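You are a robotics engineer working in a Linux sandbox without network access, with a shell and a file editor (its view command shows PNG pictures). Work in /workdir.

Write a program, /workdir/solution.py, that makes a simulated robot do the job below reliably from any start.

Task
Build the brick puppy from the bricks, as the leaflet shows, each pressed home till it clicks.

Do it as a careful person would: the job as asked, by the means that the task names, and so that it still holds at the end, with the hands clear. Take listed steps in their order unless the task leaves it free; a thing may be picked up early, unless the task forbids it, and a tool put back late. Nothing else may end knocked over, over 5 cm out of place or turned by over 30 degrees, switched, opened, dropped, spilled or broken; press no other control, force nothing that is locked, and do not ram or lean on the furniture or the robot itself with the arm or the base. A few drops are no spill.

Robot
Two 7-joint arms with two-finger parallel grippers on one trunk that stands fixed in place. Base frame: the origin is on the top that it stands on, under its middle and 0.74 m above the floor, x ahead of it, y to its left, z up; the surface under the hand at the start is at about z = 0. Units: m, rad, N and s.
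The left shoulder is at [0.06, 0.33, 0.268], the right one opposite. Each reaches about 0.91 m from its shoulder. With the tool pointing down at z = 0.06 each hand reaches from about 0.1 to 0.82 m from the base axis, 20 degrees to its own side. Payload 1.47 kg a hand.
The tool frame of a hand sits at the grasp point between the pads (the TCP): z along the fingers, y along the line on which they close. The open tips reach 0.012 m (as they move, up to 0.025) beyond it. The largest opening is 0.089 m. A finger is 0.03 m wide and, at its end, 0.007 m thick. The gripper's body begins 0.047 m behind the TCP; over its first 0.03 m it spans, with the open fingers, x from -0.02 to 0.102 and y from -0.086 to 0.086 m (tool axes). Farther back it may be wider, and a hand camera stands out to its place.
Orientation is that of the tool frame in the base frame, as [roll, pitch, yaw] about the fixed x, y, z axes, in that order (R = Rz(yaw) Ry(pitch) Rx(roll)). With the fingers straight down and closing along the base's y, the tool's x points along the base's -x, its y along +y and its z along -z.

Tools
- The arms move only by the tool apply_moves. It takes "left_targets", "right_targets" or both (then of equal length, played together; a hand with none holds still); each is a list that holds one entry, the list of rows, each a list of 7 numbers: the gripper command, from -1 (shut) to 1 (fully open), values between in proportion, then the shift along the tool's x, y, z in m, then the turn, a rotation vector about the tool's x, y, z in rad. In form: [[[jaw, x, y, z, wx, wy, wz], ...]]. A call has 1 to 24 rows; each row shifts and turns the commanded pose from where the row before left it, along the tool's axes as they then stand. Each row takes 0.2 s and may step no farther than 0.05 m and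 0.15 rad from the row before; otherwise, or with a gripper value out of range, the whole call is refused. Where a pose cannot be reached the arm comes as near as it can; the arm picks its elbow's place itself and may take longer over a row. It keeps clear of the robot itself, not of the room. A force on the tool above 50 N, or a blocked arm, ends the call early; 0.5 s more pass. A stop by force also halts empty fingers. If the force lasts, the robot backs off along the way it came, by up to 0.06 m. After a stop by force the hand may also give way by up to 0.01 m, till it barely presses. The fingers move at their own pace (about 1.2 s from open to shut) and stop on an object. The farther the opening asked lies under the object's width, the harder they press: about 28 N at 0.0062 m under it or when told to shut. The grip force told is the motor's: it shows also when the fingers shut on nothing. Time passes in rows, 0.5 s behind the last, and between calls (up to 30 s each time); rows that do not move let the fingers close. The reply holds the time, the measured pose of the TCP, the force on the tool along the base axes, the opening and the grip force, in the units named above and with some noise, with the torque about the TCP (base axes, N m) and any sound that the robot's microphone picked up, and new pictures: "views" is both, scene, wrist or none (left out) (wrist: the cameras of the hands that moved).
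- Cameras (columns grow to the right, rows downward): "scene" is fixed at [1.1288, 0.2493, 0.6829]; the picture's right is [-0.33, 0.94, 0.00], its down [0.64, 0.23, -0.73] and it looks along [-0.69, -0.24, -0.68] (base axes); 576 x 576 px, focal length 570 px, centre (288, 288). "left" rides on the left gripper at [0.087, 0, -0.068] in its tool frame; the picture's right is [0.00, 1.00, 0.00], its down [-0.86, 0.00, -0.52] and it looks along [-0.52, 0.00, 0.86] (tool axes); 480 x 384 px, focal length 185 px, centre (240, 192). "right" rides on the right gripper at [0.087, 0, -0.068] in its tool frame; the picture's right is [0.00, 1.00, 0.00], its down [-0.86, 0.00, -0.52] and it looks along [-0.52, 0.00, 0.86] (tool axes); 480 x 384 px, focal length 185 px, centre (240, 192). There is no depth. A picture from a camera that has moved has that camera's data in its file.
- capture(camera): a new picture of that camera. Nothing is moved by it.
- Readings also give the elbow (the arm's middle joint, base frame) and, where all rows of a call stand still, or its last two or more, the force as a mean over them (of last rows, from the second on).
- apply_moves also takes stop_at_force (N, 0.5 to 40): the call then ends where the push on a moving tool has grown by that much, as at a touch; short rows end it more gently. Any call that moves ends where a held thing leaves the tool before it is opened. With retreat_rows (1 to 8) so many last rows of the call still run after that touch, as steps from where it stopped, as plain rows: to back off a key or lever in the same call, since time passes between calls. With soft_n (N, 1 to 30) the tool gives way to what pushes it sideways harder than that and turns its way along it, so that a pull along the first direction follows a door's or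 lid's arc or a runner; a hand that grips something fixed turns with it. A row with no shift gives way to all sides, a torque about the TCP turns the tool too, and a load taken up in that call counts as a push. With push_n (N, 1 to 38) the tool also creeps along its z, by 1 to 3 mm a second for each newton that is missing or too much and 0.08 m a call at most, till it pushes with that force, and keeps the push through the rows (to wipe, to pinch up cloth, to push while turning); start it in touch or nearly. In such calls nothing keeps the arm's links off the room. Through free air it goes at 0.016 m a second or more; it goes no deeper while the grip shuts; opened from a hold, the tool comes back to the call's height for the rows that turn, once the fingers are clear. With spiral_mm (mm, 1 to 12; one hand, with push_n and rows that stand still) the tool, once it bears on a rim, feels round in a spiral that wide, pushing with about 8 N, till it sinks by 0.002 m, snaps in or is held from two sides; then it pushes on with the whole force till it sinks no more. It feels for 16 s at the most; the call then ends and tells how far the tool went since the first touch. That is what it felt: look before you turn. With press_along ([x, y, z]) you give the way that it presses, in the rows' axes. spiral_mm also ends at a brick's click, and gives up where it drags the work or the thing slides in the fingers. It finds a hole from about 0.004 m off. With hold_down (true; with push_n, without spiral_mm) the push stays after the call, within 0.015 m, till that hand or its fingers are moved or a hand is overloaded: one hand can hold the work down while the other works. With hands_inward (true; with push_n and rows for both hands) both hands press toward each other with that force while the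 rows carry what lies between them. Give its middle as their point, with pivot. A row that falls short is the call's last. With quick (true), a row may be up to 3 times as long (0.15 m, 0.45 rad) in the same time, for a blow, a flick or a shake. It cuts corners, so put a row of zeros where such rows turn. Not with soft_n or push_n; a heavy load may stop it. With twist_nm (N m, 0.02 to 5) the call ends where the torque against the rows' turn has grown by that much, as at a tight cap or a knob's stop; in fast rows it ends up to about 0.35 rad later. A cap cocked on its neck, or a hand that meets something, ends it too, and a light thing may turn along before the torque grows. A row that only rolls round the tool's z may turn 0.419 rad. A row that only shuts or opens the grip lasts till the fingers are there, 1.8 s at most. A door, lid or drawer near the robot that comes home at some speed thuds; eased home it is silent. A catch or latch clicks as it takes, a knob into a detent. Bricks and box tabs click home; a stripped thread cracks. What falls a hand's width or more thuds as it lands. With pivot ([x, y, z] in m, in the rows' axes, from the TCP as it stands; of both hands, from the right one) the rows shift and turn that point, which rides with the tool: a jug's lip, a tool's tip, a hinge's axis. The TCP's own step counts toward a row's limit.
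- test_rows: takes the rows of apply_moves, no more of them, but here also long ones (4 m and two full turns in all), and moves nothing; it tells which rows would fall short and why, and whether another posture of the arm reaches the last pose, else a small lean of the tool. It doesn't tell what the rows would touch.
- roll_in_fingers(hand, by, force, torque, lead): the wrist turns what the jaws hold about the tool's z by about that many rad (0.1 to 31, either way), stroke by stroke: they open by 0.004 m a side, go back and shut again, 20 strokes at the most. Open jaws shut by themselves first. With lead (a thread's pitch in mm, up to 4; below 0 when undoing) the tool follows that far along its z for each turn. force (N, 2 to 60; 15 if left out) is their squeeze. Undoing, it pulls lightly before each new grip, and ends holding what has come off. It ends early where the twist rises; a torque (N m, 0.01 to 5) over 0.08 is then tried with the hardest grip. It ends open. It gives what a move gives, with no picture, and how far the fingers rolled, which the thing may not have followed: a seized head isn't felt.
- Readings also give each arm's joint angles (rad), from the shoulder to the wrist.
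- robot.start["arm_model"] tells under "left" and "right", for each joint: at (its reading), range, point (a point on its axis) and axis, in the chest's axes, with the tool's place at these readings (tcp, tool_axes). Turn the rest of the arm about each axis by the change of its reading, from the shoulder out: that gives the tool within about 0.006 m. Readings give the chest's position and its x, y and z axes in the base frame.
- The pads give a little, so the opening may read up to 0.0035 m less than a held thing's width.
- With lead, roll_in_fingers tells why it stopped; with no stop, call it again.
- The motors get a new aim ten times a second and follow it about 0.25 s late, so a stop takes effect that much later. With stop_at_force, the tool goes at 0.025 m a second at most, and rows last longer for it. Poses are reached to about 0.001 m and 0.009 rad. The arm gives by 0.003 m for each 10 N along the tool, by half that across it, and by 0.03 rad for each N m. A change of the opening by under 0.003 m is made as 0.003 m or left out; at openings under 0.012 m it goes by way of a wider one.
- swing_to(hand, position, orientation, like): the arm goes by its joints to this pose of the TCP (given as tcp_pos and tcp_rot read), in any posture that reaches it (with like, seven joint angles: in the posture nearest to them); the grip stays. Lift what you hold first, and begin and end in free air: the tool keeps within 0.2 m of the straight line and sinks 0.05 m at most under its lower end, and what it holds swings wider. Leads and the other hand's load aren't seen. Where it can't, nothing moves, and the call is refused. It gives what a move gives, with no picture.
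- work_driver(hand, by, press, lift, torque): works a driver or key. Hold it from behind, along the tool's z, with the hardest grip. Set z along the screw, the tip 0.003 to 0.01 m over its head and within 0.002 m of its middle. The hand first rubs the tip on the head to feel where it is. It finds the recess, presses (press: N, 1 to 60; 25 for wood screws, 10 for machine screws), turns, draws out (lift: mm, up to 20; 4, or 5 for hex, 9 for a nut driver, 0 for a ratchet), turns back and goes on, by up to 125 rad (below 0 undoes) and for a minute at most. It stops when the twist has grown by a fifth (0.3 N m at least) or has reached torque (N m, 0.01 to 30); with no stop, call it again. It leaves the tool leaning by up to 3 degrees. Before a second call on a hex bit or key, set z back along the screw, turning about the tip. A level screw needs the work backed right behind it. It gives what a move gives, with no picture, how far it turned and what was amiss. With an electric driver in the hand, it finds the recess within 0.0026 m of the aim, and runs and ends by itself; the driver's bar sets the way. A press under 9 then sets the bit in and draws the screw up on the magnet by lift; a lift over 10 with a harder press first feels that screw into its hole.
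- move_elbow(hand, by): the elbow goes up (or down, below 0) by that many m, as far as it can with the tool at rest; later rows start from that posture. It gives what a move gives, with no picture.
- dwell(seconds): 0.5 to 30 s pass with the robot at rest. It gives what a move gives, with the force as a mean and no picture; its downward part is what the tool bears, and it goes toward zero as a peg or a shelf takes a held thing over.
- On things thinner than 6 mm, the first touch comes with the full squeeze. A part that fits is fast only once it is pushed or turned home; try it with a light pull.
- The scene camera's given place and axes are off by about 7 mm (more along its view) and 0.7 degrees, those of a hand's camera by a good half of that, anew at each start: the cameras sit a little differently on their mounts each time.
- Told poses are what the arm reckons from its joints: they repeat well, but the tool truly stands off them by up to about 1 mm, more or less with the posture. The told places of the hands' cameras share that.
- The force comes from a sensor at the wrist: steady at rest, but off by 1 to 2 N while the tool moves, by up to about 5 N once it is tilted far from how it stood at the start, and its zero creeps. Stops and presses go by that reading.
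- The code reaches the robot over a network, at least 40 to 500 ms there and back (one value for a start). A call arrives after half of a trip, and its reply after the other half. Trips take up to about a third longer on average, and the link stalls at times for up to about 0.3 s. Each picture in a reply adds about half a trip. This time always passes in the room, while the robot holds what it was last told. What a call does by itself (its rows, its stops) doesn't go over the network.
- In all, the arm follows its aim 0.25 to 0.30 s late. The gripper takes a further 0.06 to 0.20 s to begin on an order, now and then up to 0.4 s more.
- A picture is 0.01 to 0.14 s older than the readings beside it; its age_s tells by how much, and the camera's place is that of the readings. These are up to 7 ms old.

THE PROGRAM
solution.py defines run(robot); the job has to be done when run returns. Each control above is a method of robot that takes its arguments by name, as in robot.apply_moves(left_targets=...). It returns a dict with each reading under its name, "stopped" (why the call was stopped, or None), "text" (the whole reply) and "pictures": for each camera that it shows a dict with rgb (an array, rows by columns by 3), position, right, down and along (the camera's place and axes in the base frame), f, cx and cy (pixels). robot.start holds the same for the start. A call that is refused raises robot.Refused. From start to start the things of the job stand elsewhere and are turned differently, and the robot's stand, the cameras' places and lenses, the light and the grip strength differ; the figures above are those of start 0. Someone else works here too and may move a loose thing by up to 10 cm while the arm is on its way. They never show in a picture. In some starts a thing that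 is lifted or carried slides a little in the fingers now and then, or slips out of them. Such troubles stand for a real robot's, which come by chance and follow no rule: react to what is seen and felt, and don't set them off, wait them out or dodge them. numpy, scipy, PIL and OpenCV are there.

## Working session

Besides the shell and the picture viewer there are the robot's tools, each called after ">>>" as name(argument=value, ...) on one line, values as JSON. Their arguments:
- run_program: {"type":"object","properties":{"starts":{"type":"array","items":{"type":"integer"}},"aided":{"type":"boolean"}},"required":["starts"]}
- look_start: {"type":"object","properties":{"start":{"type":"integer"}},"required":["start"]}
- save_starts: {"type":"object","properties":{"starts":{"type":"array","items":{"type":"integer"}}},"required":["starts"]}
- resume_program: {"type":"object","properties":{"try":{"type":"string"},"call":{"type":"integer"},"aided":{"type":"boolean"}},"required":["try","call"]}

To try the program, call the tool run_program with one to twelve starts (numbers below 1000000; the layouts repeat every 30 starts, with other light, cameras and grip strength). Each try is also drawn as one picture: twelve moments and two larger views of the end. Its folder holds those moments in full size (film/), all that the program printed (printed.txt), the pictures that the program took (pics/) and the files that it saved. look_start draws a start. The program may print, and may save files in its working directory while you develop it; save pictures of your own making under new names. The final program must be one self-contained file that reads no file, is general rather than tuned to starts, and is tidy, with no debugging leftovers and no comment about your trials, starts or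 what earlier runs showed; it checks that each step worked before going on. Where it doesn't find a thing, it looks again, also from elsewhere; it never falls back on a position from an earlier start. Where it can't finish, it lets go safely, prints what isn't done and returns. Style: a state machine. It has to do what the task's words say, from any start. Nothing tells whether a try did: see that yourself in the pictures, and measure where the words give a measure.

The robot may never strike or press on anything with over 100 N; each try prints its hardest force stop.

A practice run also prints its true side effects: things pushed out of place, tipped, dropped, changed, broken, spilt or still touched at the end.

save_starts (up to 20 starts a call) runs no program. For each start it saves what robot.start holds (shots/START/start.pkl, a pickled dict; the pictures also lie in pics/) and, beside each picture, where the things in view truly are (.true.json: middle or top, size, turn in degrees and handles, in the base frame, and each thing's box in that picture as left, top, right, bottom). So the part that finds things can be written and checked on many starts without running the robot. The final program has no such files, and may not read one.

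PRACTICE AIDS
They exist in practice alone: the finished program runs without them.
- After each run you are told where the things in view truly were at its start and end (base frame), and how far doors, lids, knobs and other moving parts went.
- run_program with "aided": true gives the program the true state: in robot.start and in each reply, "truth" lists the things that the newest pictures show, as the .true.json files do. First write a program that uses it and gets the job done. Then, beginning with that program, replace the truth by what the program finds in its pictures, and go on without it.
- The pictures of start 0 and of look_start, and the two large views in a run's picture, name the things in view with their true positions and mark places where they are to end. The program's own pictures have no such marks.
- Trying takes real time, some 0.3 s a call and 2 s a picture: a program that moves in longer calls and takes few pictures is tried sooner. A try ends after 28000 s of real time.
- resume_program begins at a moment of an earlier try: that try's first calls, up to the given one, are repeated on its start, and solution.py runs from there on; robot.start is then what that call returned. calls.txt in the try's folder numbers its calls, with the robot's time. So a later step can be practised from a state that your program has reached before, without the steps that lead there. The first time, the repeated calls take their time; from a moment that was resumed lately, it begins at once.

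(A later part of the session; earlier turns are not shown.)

View /workdir/runs/027_start2127/film.png

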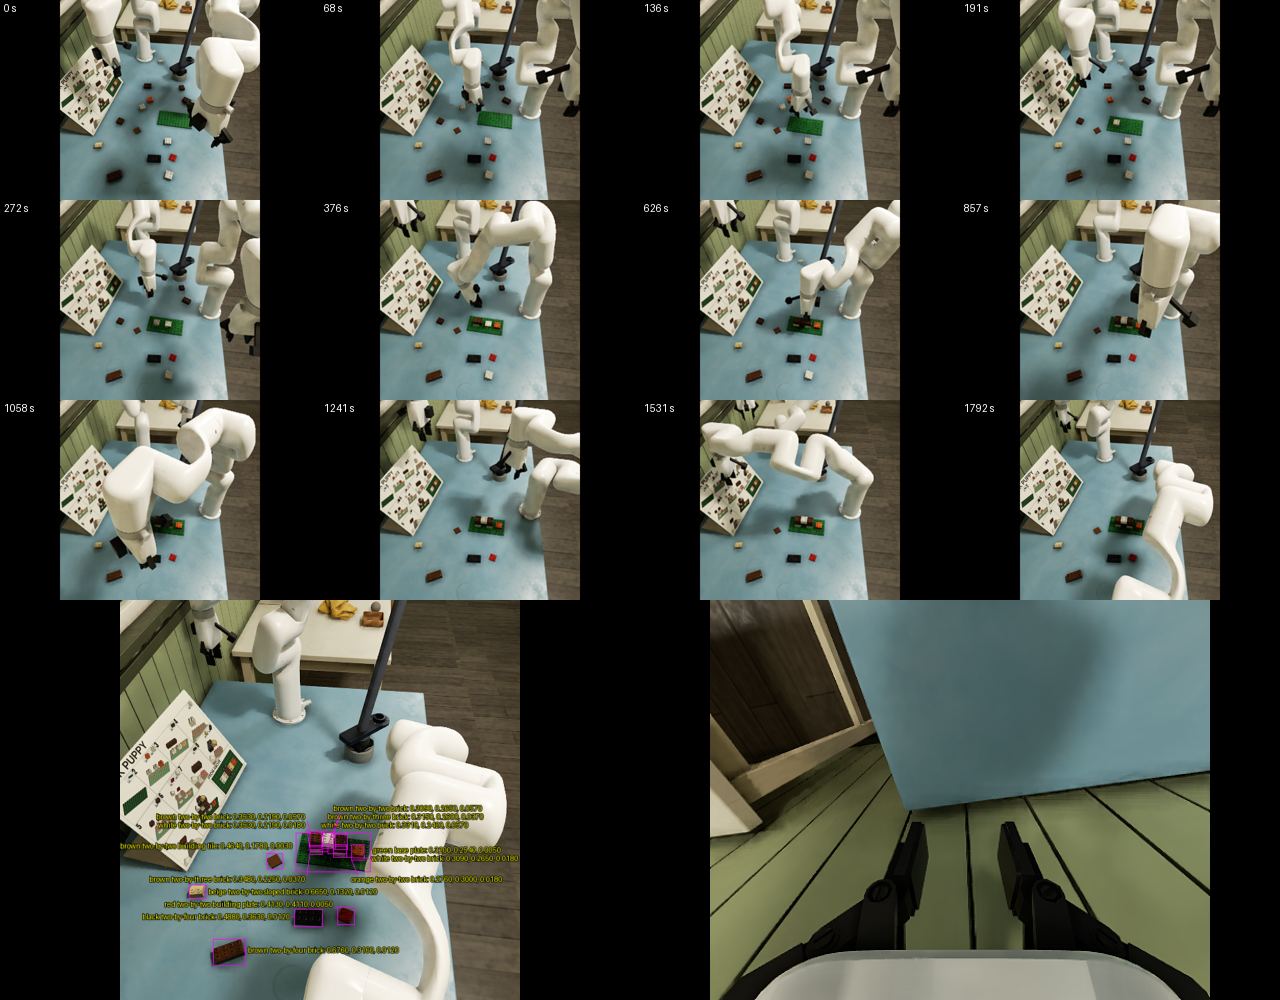

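```bash
cd /workdir/runs/027_start2127; ls pics | head -8; cat pics/$(ls pics | grep json | sed -n 100p); echo; awk '{print $NF}' calls.txt | sort | uniq -c; sed -n '380,385p' calls.txt; grep -v "apply_moves$\|swing_to$" calls.txt | head -40
```

```text
000_left.json
000_left.png
000_right.json
000_right.png
000_scene.json
000_scene.png
005_left.json
005_left.png
{"position": [0.7004, 0.0992, 0.1774], "right": [-0.706, -0.7082, 0.0035], "down": [-0.6049, 0.6056, 0.517], "along": [-0.3683, 0.3628, -0.856], "f": 185.1, "cx": 240.0, "cy": 192.0, "age_s": 0.047}
    451 apply_moves
      2 move_elbow
    409 swing_to
380 732.3 s apply_moves
381 733.2 s apply_moves
382 734.5 s apply_moves
383 735.5 s apply_moves
384 736.5 s apply_moves
385 737.4 s apply_moves
1 1.2 s move_elbow
3 3.1 s move_elbow
```

```bash
cd /workdir; ls; cmp solution.py /tmp/final_v1.py && echo same; ls -d */ | head -50; ls -d tries/* 2>/dev/null | tail -20
```

```text
__pycache__
dev
pics
runs
shots
solution.py
src
start0
v
same
__pycache__/
dev/
pics/
runs/
shots/
src/
start0/
v/
```

```bash
cd /workdir; ls runs | tail -20; d=runs/027_start2127; ls $d; cat $d/printed.txt | head -30; sed -n 330,500p $d/calls.txt | awk '{printf "%s %s %s | ", $1,$2,$3} END{print ""}'
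```

```text
025_start124
025_start137
026_start141
026_start146
026_start147
026_start148
026_start151
026_start157
027_start2100
027_start2103
027_start2106
027_start2109
027_start2112
027_start2113
027_start2115
027_start2118
027_start2121
027_start2124
027_start2126
027_start2127
calls.txt
film
film.png
pics
printed.txt
solution.py
Not done, as the white slope was not found in reach. Still to put on: white slope (step 6), red 2x2 plate (step 6), brown 2x4 brick (step 7), black 2x4 brick (step 8), beige slope (step 8), brown tile (step 9).
330 668.3 s | 331 669.2 s | 332 671.8 s | 333 673.1 s | 334 674.8 s | 335 678.3 s | 336 680.4 s | 337 681.3 s | 338 683.0 s | 339 683.9 s | 340 685.4 s | 341 687.5 s | 342 688.8 s | 343 689.7 s | 344 691.9 s | 345 693.7 s | 346 694.6 s | 347 695.5 s | 348 696.4 s | 349 697.3 s | 350 698.2 s | 351 699.6 s | 352 700.5 s | 353 701.4 s | 354 702.9 s | 355 703.9 s | 356 704.8 s | 357 705.7 s | 358 706.6 s | 359 707.5 s | 360 708.9 s | 361 709.8 s | 362 710.7 s | 363 711.6 s | 364 712.5 s | 365 713.4 s | 366 714.3 s | 367 715.2 s | 368 716.1 s | 369 717.8 s | 370 718.7 s | 371 719.6 s | 372 722.0 s | 373 723.3 s | 374 724.6 s | 375 725.9 s | 376 727.1 s | 377 729.0 s | 378 729.9 s | 379 730.8 s | 380 732.3 s | 381 733.2 s | 382 734.5 s | 383 735.5 s | 384 736.5 s | 385 737.4 s | 386 738.3 s | 387 739.2 s | 388 740.6 s | 389 741.5 s | 390 744.3 s | 391 745.7 s | 392 747.0 s | 393 748.3 s | 394 749.8 s | 395 751.3 s | 396 752.6 s | 397 753.5 s | 398 755.9 s | 399 757.4 s | 400 761.3 s | 401 763.0 s | 402 764.7 s | 403 765.6 s | 404 768.4 s | 405 770.5 s | 406 771.4 s | 407 773.1 s | 408 774.0 s | 409 775.6 s | 410 777.5 s | 411 779.8 s | 412 781.6 s | 413 783.3 s | 414 784.8 s | 415 785.7 s | 416 787.3 s | 417 789.0 s | 418 789.9 s | 419 790.8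 s | 420 793.8 s | 421 795.1 s | 422 796.4 s | 423 797.7 s | 424 799.1 s | 425 800.8 s | 426 802.3 s | 427 803.6 s | 428 804.6 s | 429 807.9 s | 430 809.3 s | 431 810.8 s | 432 812.2 s | 433 814.4 s | 434 816.5 s | 435 818.0 s | 436 818.9 s | 437 822.7 s | 438 824.8 s | 439 825.6 s | 440 827.3 s | 441 828.6 s | 442 830.6 s | 443 832.3 s | 444 833.8 s | 445 836.3 s | 446 837.7 s | 447 838.7 s | 448 840.4 s | 449 842.3 s | 450 847.0 s | 451 848.7 s | 452 849.6 s | 453 853.5 s | 454 857.0 s | 455 858.8 s | 456 860.6 s | 457 861.5 s | 458 864.4 s | 459 865.4 s | 460 868.4 s | 461 869.3 s | 462 873.5 s | 463 874.5 s | 464 877.0 s | 465 879.6 s | 466 881.5 s | 467 882.5 s | 468 885.1 s | 469 886.0 s | 470 888.5 s | 471 889.5 s | 472 892.3 s | 473 894.4 s | 474 897.6 s | 475 898.5 s | 476 900.8 s | 477 904.0 s | 478 906.5 s | 479 907.5 s | 480 910.9 s | 481 913.5 s | 482 914.3 s | 483 917.5 s | 484 919.8 s | 485 920.8 s | 486 925.6 s | 487 927.3 s | 488 929.8 s | 489 930.7 s | 490 932.4 s | 491 933.9 s | 492 935.3 s | 493 936.2 s | 494 939.1 s | 495 941.0 s | 496 943.0 s | 497 943.9 s | 498 947.2 s | 499 949.0 s | 500 950.8 s | 
```

```bash
cd /workdir; wc -l src/*; cat src/g_job.py
```

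```text
   216 src/a_model.py
   438 src/b_motion.py
   237 src/c_room.py
   422 src/d_fit.py
   303 src/e_world.py
   338 src/f_plan.py
   451 src/g_job.py
  2405 total


# ----------------------------------------------------------------------------------------------
# The job
# ----------------------------------------------------------------------------------------------

SURVEY_HEIGHT = 0.36
ALIGN_HEIGHT = 0.009        # of a part over its home, before it is lowered onto the studs
NEIGHBOUR_GAP = 0.003       # kept from a part beside its place on the way down
HELD_FORCE = 18             # for pressing a part in the fingers
TOP_FORCES = (28, 36)       # for pressing it with the finger tips
OPEN_JAWS = 2 * PITCH + JAW_MARGIN
FINE = np.array([0.0004, 0.0004, 0.0015])
# Offsets along the tool's axes, taken in turn while a part does not go onto its studs.
SEAT_OFFSETS = 0.001 * np.array([(-.2, 0, 0), (-.4, 0, 0), (-1.1, 0, 0), (.8, 0, 0), (-.2, 1, 0), (-.2, -1, 0)])
SETBACKS_ALLOWED = 16       # for each part
ROUNDS_ALLOWED = 90


class State(Enum):
    SURVEY = auto()         # look all round from high up
    CHOOSE = auto()         # choose a piece, an arm and a grip for the next step
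    SEARCH = auto()         # look elsewhere for what is missing
    INSPECT = auto()        # look from all sides where a piece may lie anyhow
    CALIBRATE = auto()      # find how the hand's camera sits on its mount
    DRAG_PLATE = auto()     # draw the base plate to where the arms can build on it
    APPROACH = auto()       # go over the piece and look at it closely
    GRASP = auto()
    SET_DOWN = auto()       # put the piece on the table for a better grip
    CARRY = auto()
    ALIGN = auto()          # bring the part just over its studs
    PRESS = auto()          # press it home in the fingers
    PRESS_TOP = auto()      # let go, and press it home with the finger tips
    RETAKE = auto()         # take it off the studs again
    CHECK = auto()          # let go and look at the result
    FIRM = auto()           # press on what is built, where a joint has popped
    RECOVER = auto()        # free the hand after something went wrong
    FINISH = auto()
    DONE = auto()


class Job:
    """The state machine. Each state is a method of the same name that returns the next state."""

    def __init__(self, robot):
        self.robot = robot
        self.arms = [Arm(robot, hand) for hand in ('left', 'right')]
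        self.world = World(self.arms)
        self.planner = Planner(self.arms, self.world)
        self.arm, self.last_seen = self.arms[0], np.zeros(3)
        self.plan = self.goal = self.trouble = None
        self.lifted, self.sights = False, {}
        self.setbacks = self.seatings = self.rounds = self.unheard = 0

    def run(self):
        state = State.SURVEY
        while state is not State.DONE:
            state = self.enter(state)

    def enter(self, state):
        try:
            return getattr(self, state.name.lower())()
        except (self.robot.Refused, ArithmeticError, LookupError, ValueError, cv2.error) as error:
            if state is State.FINISH:
                return self.report()
            return self.setback(f'{state.name} failed ({error})', State.RECOVER if self.world.room.walls else state)

    @property
    def step(self):
        return LEAFLET_STEPS[len(self.world.built)]

    @property
    def load(self):
        return self.plan.piece.part, self.plan.grip

    @property
    def holding(self):
        return self.arm.jaw == -1 and self.arm.opening > 0.006

    def clicks_due(self):
        """How many of the built parts' clicks are missing. A joint that pops takes back its click."""
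        return len(self.world.built) - sum(arm.clicks for arm in self.arms)

    def clicked(self):
        """Whether this step has added a click."""
        return self.clicks_due() < self.unheard

    def push(self, force):
        """Presses the step's part till no click is missing. Gives the least height of the tool."""
        return self.arm.press(force, lambda: self.clicks_due() < 0, self.step.slant * self.world.plate[:3, 0])

    def advance(self):
        """Counts the step as built."""
        self.world.built.append(self.step)
        self.setbacks = self.rounds = 0
        self.planner.shunned.clear()
        return State.FIRM

    def setback(self, trouble, then=State.RECOVER):
        self.trouble = trouble
        self.setbacks += 1
        return then if self.setbacks <= SETBACKS_ALLOWED else State.FINISH

    def let_go(self):
        self.arm.set_jaws(self.plan.width + JAW_MARGIN)
        self.lifted = False

    def look_at(self, point, height):
        """A view of the point from whichever hand gets there best, or None."""
        reach = self.planner.viewpoint(point, height)
        if not reach:
            return None
        self.planner.shun(reach, 1)
        return self.world.look(reach.arm) if self.planner.travel(reach.arm, reach.joints) else None

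    def look_round(self, point, height, arms):
        """Views of the point from up to four sides."""
        views = []
        for heading in yaw_of(self.arm.tool) + 0.4 * self.setbacks + QUARTER * np.arange(4):
            reach = self.planner.viewpoint(point, height, arms, [heading])
            if reach and self.planner.travel(reach.arm, reach.joints):
                views.append(self.world.look(reach.arm))
        return views

    def measure(self):
        """Looks at the held part and the plate. Gives the tool pose that has the part at home, or None."""
        view, part = self.world.look(self.arm), self.step.part
        held = self.world.held(view, *self.load) if self.holding else None
        plate = None if held is None else self.world.find_plate(view, [(part, held)])
        if plate is None:
            return None
        home = min(part.alike(plate @ self.step.place), key=lambda frame: norm(turn_between(held, frame)))
        return home @ inverse(held) @ self.arm.tool

    def survey(self):
        for arm in self.arms:
            arm.raise_elbow()
            arm.set_jaws(WIDEST)
            arm.rise(SURVEY_HEIGHT + 0.02 * self.setbacks - arm.tool[2, 3])
        views = []
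        for arm in self.arms:
            views.append(self.world.look(arm))
            turn = -np.sign(arm.joints[6]) * QUARTER
            for _ in range(3):
                joints = np.r_[arm.joints[:6], np.clip(wrap(arm.joints[6] + turn), -3, 3)]
                if self.planner.travel(arm, joints):
                    views.append(self.world.look(arm))
        if not self.world.survey(views):
            return self.setback('the table or the leaflet was not found',
                                State.SURVEY if self.setbacks < 2 else State.FINISH)
        return State.CHOOSE

    def choose(self):
        if len(self.world.built) == len(LEAFLET_STEPS):
            return State.FINISH
        self.rounds += 1
        if self.rounds > ROUNDS_ALLOWED:
            return self.setback(f'there was no good grip on the {self.step.part.name}', State.FINISH)
        if self.world.plate_lost:
            return State.SEARCH
        stray = self.world.stray
        if stray and stray.part.matches(stray.pose, self.world.plate @ self.step.place):
            self.world.forget(stray)
            return self.advance()
        if not self.planner.buildable():
            return State.DRAG_PLATE
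        plan = self.planner.fetch(self.step)
        if not plan:
            return State.SEARCH
        self.plan, self.arm = plan, plan.pick.arm
        self.last_seen = plan.piece.pose[:3, 3]
        return State.APPROACH if self.arm.hand in self.world.trims else State.CALIBRATE

    def search(self):
        wanted = BASE if self.world.plate_lost else self.step.part
        sights = self.sights.setdefault(wanted, self.world.likely_places(wanted, self.last_seen))
        while sights:
            self.last_seen, height = sights.pop(0)
            if height is None:
                return State.INSPECT
            view = self.look_at(self.last_seen, height)
            if view:
                self.world.scan(view)
                return State.CHOOSE
        return self.setback(f'the {wanted.name} was not found in reach', State.FINISH)

    def inspect(self):
        world = self.world
        arms = [arm for arm in self.arms if arm.hand in world.trims]
        over_plate = arms and apart(world.plate, pose(self.last_seen)) < 0.14
        views = arms and self.look_round(self.last_seen, max(0.1, over_plate * world.structure_height() + 0.065), arms)
        if len(views) > 1:
            world.inspect(views, self.step.part, self.last_seen)
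        return State.CHOOSE

    def calibrate(self):
        arm, world = self.arm, self.world
        arm.set_jaws(WIDEST)
        views = self.look_round(world.plate[:3, 3], world.structure_height() + 0.09, [arm])
        if world.calibrate(arm.hand, views):
            return State.CHOOSE
        handy = sorted(filter(None, world.pieces + [world.stray]),
                       key=lambda piece: abs(apart(piece.pose, pose(arm.chain.shoulder)) - 0.4))[:3]
        if handy and len(views) < 4:
            piece = handy[self.setbacks % len(handy)]
            views = self.look_round(piece.pose[:3, 3], 0.1, [arm])
            for view in views:
                world.scan(view)
            if world.calibrate(arm.hand, views, piece):
                return State.CHOOSE
        return self.setback(f'the {arm.hand} camera had no clear views to be set by', State.CHOOSE)

    def drag_plate(self):
        touch, shift = self.planner.plate_drag()
        if touch is None:
            return self.setback('the base plate is out of reach', State.FINISH)
        arm = self.arm = touch.arm
        if arm.hand not in self.world.trims:
            return State.CALIBRATE
        arm.set_jaws(SHUT_TIPS)
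        if not (self.planner.travel(arm, touch.joints) and arm.slide(touch.goal, 0.005, touch=5)
                and arm.feel_down(0.014)):
            self.planner.shun(touch)
            return self.setback('the base plate could not be drawn into reach')
        arm.shift(-0.002 * Z)
        arm.shift(shift, 0.006)
        self.world.plate = shifted(self.world.plate, shift)
        return State.RECOVER

    def approach(self):
        arm, pick, piece = self.arm, self.plan.pick, self.plan.piece
        arm.set_jaws(self.plan.width + JAW_MARGIN)
        if not self.planner.travel(arm, pick.joints):
            self.planner.shun(pick)
            return self.setback(f'there was no way to the {self.step.part.name}')
        if piece is self.world.stray:
            return State.GRASP
        visited, piece.visited = piece.visited, True
        self.world.scan(self.world.look(arm))
        if not piece.fresh:
            self.planner.shun(pick, 1)
        if piece in self.world.pieces and piece.part is self.step.part:
            if visited and piece.part.matches(piece.pose, pick.goal @ self.plan.grip):
                return State.GRASP
            if not piece.fresh:
                return State.INSPECT
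        plan = None if self.world.plate_lost else self.planner.fetch(self.step)
        if (not plan or plan.pick.arm is not arm or not plan.piece.fresh
                or abs(plan.pick.joints - arm.joints).max() > 0.35 or apart(plan.pick.goal, arm.tool) > 0.02):
            return State.CHOOSE
        self.plan = plan
        return State.GRASP

    def grasp(self):
        arm, plan, part = self.arm, self.plan, self.plan.piece.part
        goal = plan.pick.goal
        self.sights.clear()
        self.planner.shun(plan.pick, 1)
        arm.set_jaws(plan.width + JAW_MARGIN)
        up = Z - goal[2, 1] * goal[:3, 1]
        if not (arm.slide(shifted(goal, (LOOSE_HEIGHT + 0.01) * up), 0.005, touch=6) and
                arm.slide(shifted(goal, 0.003 * up), 0.005, touch=6)):
            return self.setback(f'something was in the way at the {part.name}')
        if part.height < BRICK_HEIGHT and plan.piece is not self.world.stray:
            if not arm.feel_down(0.014):
                return self.setback('the table was not felt')
            lift = tip_height(part) + tip_depth(plan.width, plan.lean) - tip_depth(arm.opening, plan.lean)
            goal = shifted(goal, (arm.tool[2, 3] + lift - goal[2, 3]) * Z)
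        arm.settle(goal, (0.0012, 0.0012, 0.0006))
        arm.set_jaws(0)
        if not self.holding or not (plan.stopover or abs(arm.opening - plan.width) < 0.004):
            return self.setback(f'the {part.name} was not gripped squarely')
        if not plan.stopover:
            grip = self.world.gripped(self.world.look(arm), plan.piece, plan.pick.goal @ plan.grip)
            if grip is None:
                return self.setback(f'the {part.name} was not between the fingers')
            plan.grip = grip
        self.world.forget(plan.piece)
        self.planner.shunned.pop()
        self.lifted = True
        arm.rise(CARRY_HEIGHT + 0.005)
        return State.SET_DOWN if plan.stopover else State.CARRY

    def set_down(self):
        arm, stopover, part = self.arm, self.plan.stopover, self.plan.piece.part
        if self.holding and self.planner.travel(arm, stopover.joints, self.load):
            arm.slide(shifted(stopover.goal, 0.012 * Z), 0.005, touch=4)
            touched = arm.stopped or arm.feel_down(arm.tool[2, 3] - 0.018)
            if touched and self.holding and arm.tool[2, 3] < stopover.goal[2, 3] + 0.016:
                self.let_go()
                return State.RECOVER
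        self.planner.shun(stopover)
        return self.setback(f'the {part.name} could not be set down')

    def carry(self):
        arm, name = self.arm, self.step.part.name
        for _ in range(4):
            put = self.holding and self.planner.put(arm, self.step, self.plan.grip)
            if not (put and self.planner.travel(arm, put.joints, self.load)):
                if put and not arm.stopped:
                    self.planner.shun(put)
                return self.setback(f'the {name} did not get to its place')
            self.goal = self.measure()
            if self.goal is None:
                return self.setback(f'the {name} slid in the fingers, or its place was not seen')
            if apart(self.goal, arm.tool) < 0.012 and norm(turn_between(arm.tool, self.goal)) < 0.2:
                self.seatings = 0
                return State.ALIGN
        return self.setback('the base plate kept moving')

    def align(self):
        arm, name = self.arm, self.step.part.name
        aside = NEIGHBOUR_GAP * self.world.away_from_neighbour(self.step)
        if arm.tool[2, 3] > self.goal[2, 3] + 0.02:
            if not (arm.slide(shifted(self.goal, aside + (LOOSE_HEIGHT + 0.006) * Z)) and
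                    arm.slide(shifted(self.goal, aside + ALIGN_HEIGHT * Z), 0.005, touch=5)):
                return self.setback(f'something was in the way of the {name}')
        for _ in range(4):
            arm.settle(shifted(self.goal, ALIGN_HEIGHT * Z), FINE)
            self.goal = self.measure()
            if self.goal is None:
                return self.setback(f'the {name} slid in the fingers, or its place was not seen')
            if apart(self.goal, arm.tool) > 0.012:
                arm.rise(CARRY_HEIGHT)
                return self.setback('the base plate was moved', State.CARRY)
            if apart(self.goal, arm.tool) < 0.0006 and norm(turn_between(arm.tool, self.goal)) < 0.025:
                break
        return State.PRESS

    def press(self):
        arm, name, home = self.arm, self.step.part.name, self.goal[2, 3]
        arm.settle(shifted(self.goal, ALIGN_HEIGHT * Z + arm.tool[:3, :3] @ SEAT_OFFSETS[self.seatings]), FINE)
        unloaded = arm.force[2]
        if not (arm.feel_down(ALIGN_HEIGHT + 0.002) and self.holding and arm.tool[2, 3] < home + 0.0062):
            return self.setback(f'the {name} did not meet the studs where it should')
        touched = arm.tool[2, 3]
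        lowest = self.push(HELD_FORCE)
        if self.clicked() and lowest < home + 0.0015:
            return State.CHECK
        if self.clicked() or lowest < touched - 0.0013 or lowest < home + 0.002:
            return State.PRESS_TOP
        arm.rise(home + ALIGN_HEIGHT - arm.tool[2, 3])
        if arm.force[2] < unloaded - 0.9:
            arm.feel_down(ALIGN_HEIGHT)
            return State.PRESS_TOP
        self.seatings += 1
        self.goal = self.measure()
        if self.seatings == len(SEAT_OFFSETS) or self.goal is None:
            return self.setback(f'the {name} did not go onto its studs')
        return State.ALIGN

    def press_top(self):
        arm, part = self.arm, self.step.part
        self.let_go()
        top = self.goal @ self.plan.grip @ pose(part.full_height * Z)
        home = pose(top[:3, 3] + tip_reach(0) * Z, self.goal[:3, :3])
        for force in TOP_FORCES:
            arm.slide(shifted(home, (ALIGN_HEIGHT + 0.003) * Z))
            arm.set_jaws(SHUT_TIPS)
            arm.settle(shifted(home, ALIGN_HEIGHT * Z), 0.0012)
            proud = np.inf
            if arm.feel_down(ALIGN_HEIGHT + 0.002):
                proud = self.push(force) - home[2, 3]
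                arm.wait()
            if proud < 0.002 and self.clicked():
                break
        arm.rise(ALIGN_HEIGHT)
        if proud < (0.002 if self.clicked() else 0.001):
            return State.CHECK
        return self.setback(f'the {part.name} did not click home', State.RETAKE)

    def retake(self):
        arm = self.arm
        arm.set_jaws(OPEN_JAWS)
        if arm.slide(shifted(self.goal, STUD_HEIGHT * Z), 0.005, touch=5):
            unloaded = arm.force[2]
            arm.set_jaws(0)
            self.lifted = self.holding
            arm.rise(ALIGN_HEIGHT)
            if self.lifted and arm.force[2] < unloaded - 0.9:
                arm.feel_down(ALIGN_HEIGHT + 0.002)
                return State.PRESS_TOP
        return State.RECOVER

    def check(self):
        arm, step, world = self.arm, self.step, self.world
        self.let_go()
        arm.rise(CARRY_HEIGHT + 0.01)
        view = world.look(arm)
        for further in (0.06, 0.1, 0.08, None):
            if view and world.confirm(view, step):
                return self.advance()
            view = further and self.look_at((world.plate @ step.place)[:3, 3], world.structure_height() + further)
        return self.setback(f'the {step.part.name} was not seen in its place')

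    def firm(self):
        touches = self.planner.firming_touches() if self.clicks_due() > 0 else ()
        for touch, opening, force in touches:
            if not touch:
                continue
            arm = self.arm = touch.arm
            on_plate = inverse(self.world.plate) @ touch.goal
            arm.set_jaws(opening)
            if self.planner.travel(arm, touch.joints):
                self.world.find_plate(self.world.look(arm))
                goal = self.world.plate @ on_plate
                arm.settle(shifted(goal, touch.hover[:3, 3] - touch.goal[:3, 3]), 0.001)
                if arm.slide(goal, 0.005, touch=4) and arm.feel_down(0.013):
                    arm.press(force, lambda: self.clicks_due() <= 0)
                arm.rise(touch.hover[2, 3] - arm.tool[2, 3])
            if self.clicks_due() <= 0:
                break
        self.unheard = self.clicks_due()
        return State.CHOOSE

    def recover(self):
        arm, clear = self.arm, self.world.structure_height() + LOOK_HEIGHT
        self.last_seen = arm.tool[:3, 3]
        if arm.jaw == -1 and not self.lifted:
            self.let_go()
        arm.rise(max(0.0, clear + 0.02 - arm.tool[2, 3]))
        if self.lifted and self.holding:
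            self.plan.stopover = self.planner.stopover(self.plan, self.plan.lean, self.step)
            return State.SET_DOWN if self.plan.stopover else State.FINISH
        if self.lifted:
            self.let_go()
        return State.INSPECT

    def finish(self):
        if self.holding:
            self.arm.slide(shifted(self.arm.tool, (0.02 - self.arm.tool[2, 3]) * Z), touch=3)
            self.let_go()
        for arm in self.arms:
            if arm.tool[2, 3] < 0.25:
                arm.rise(0.06)
        return self.report()

    def report(self):
        left = LEAFLET_STEPS[len(self.world.built):]
        if left:
            print(f'Not done, as {self.trouble}. Still to put on: '
                  + ', '.join(f'{step.part.name} (step {step.number})' for step in left) + '.')
        elif self.clicks_due() > 0:
            print(f'The puppy is built, but {self.clicks_due()} of its parts were not heard to click.')
        else:
            print('The puppy is built.')
        return State.DONE


def run(robot):
    Job(robot).run()
```

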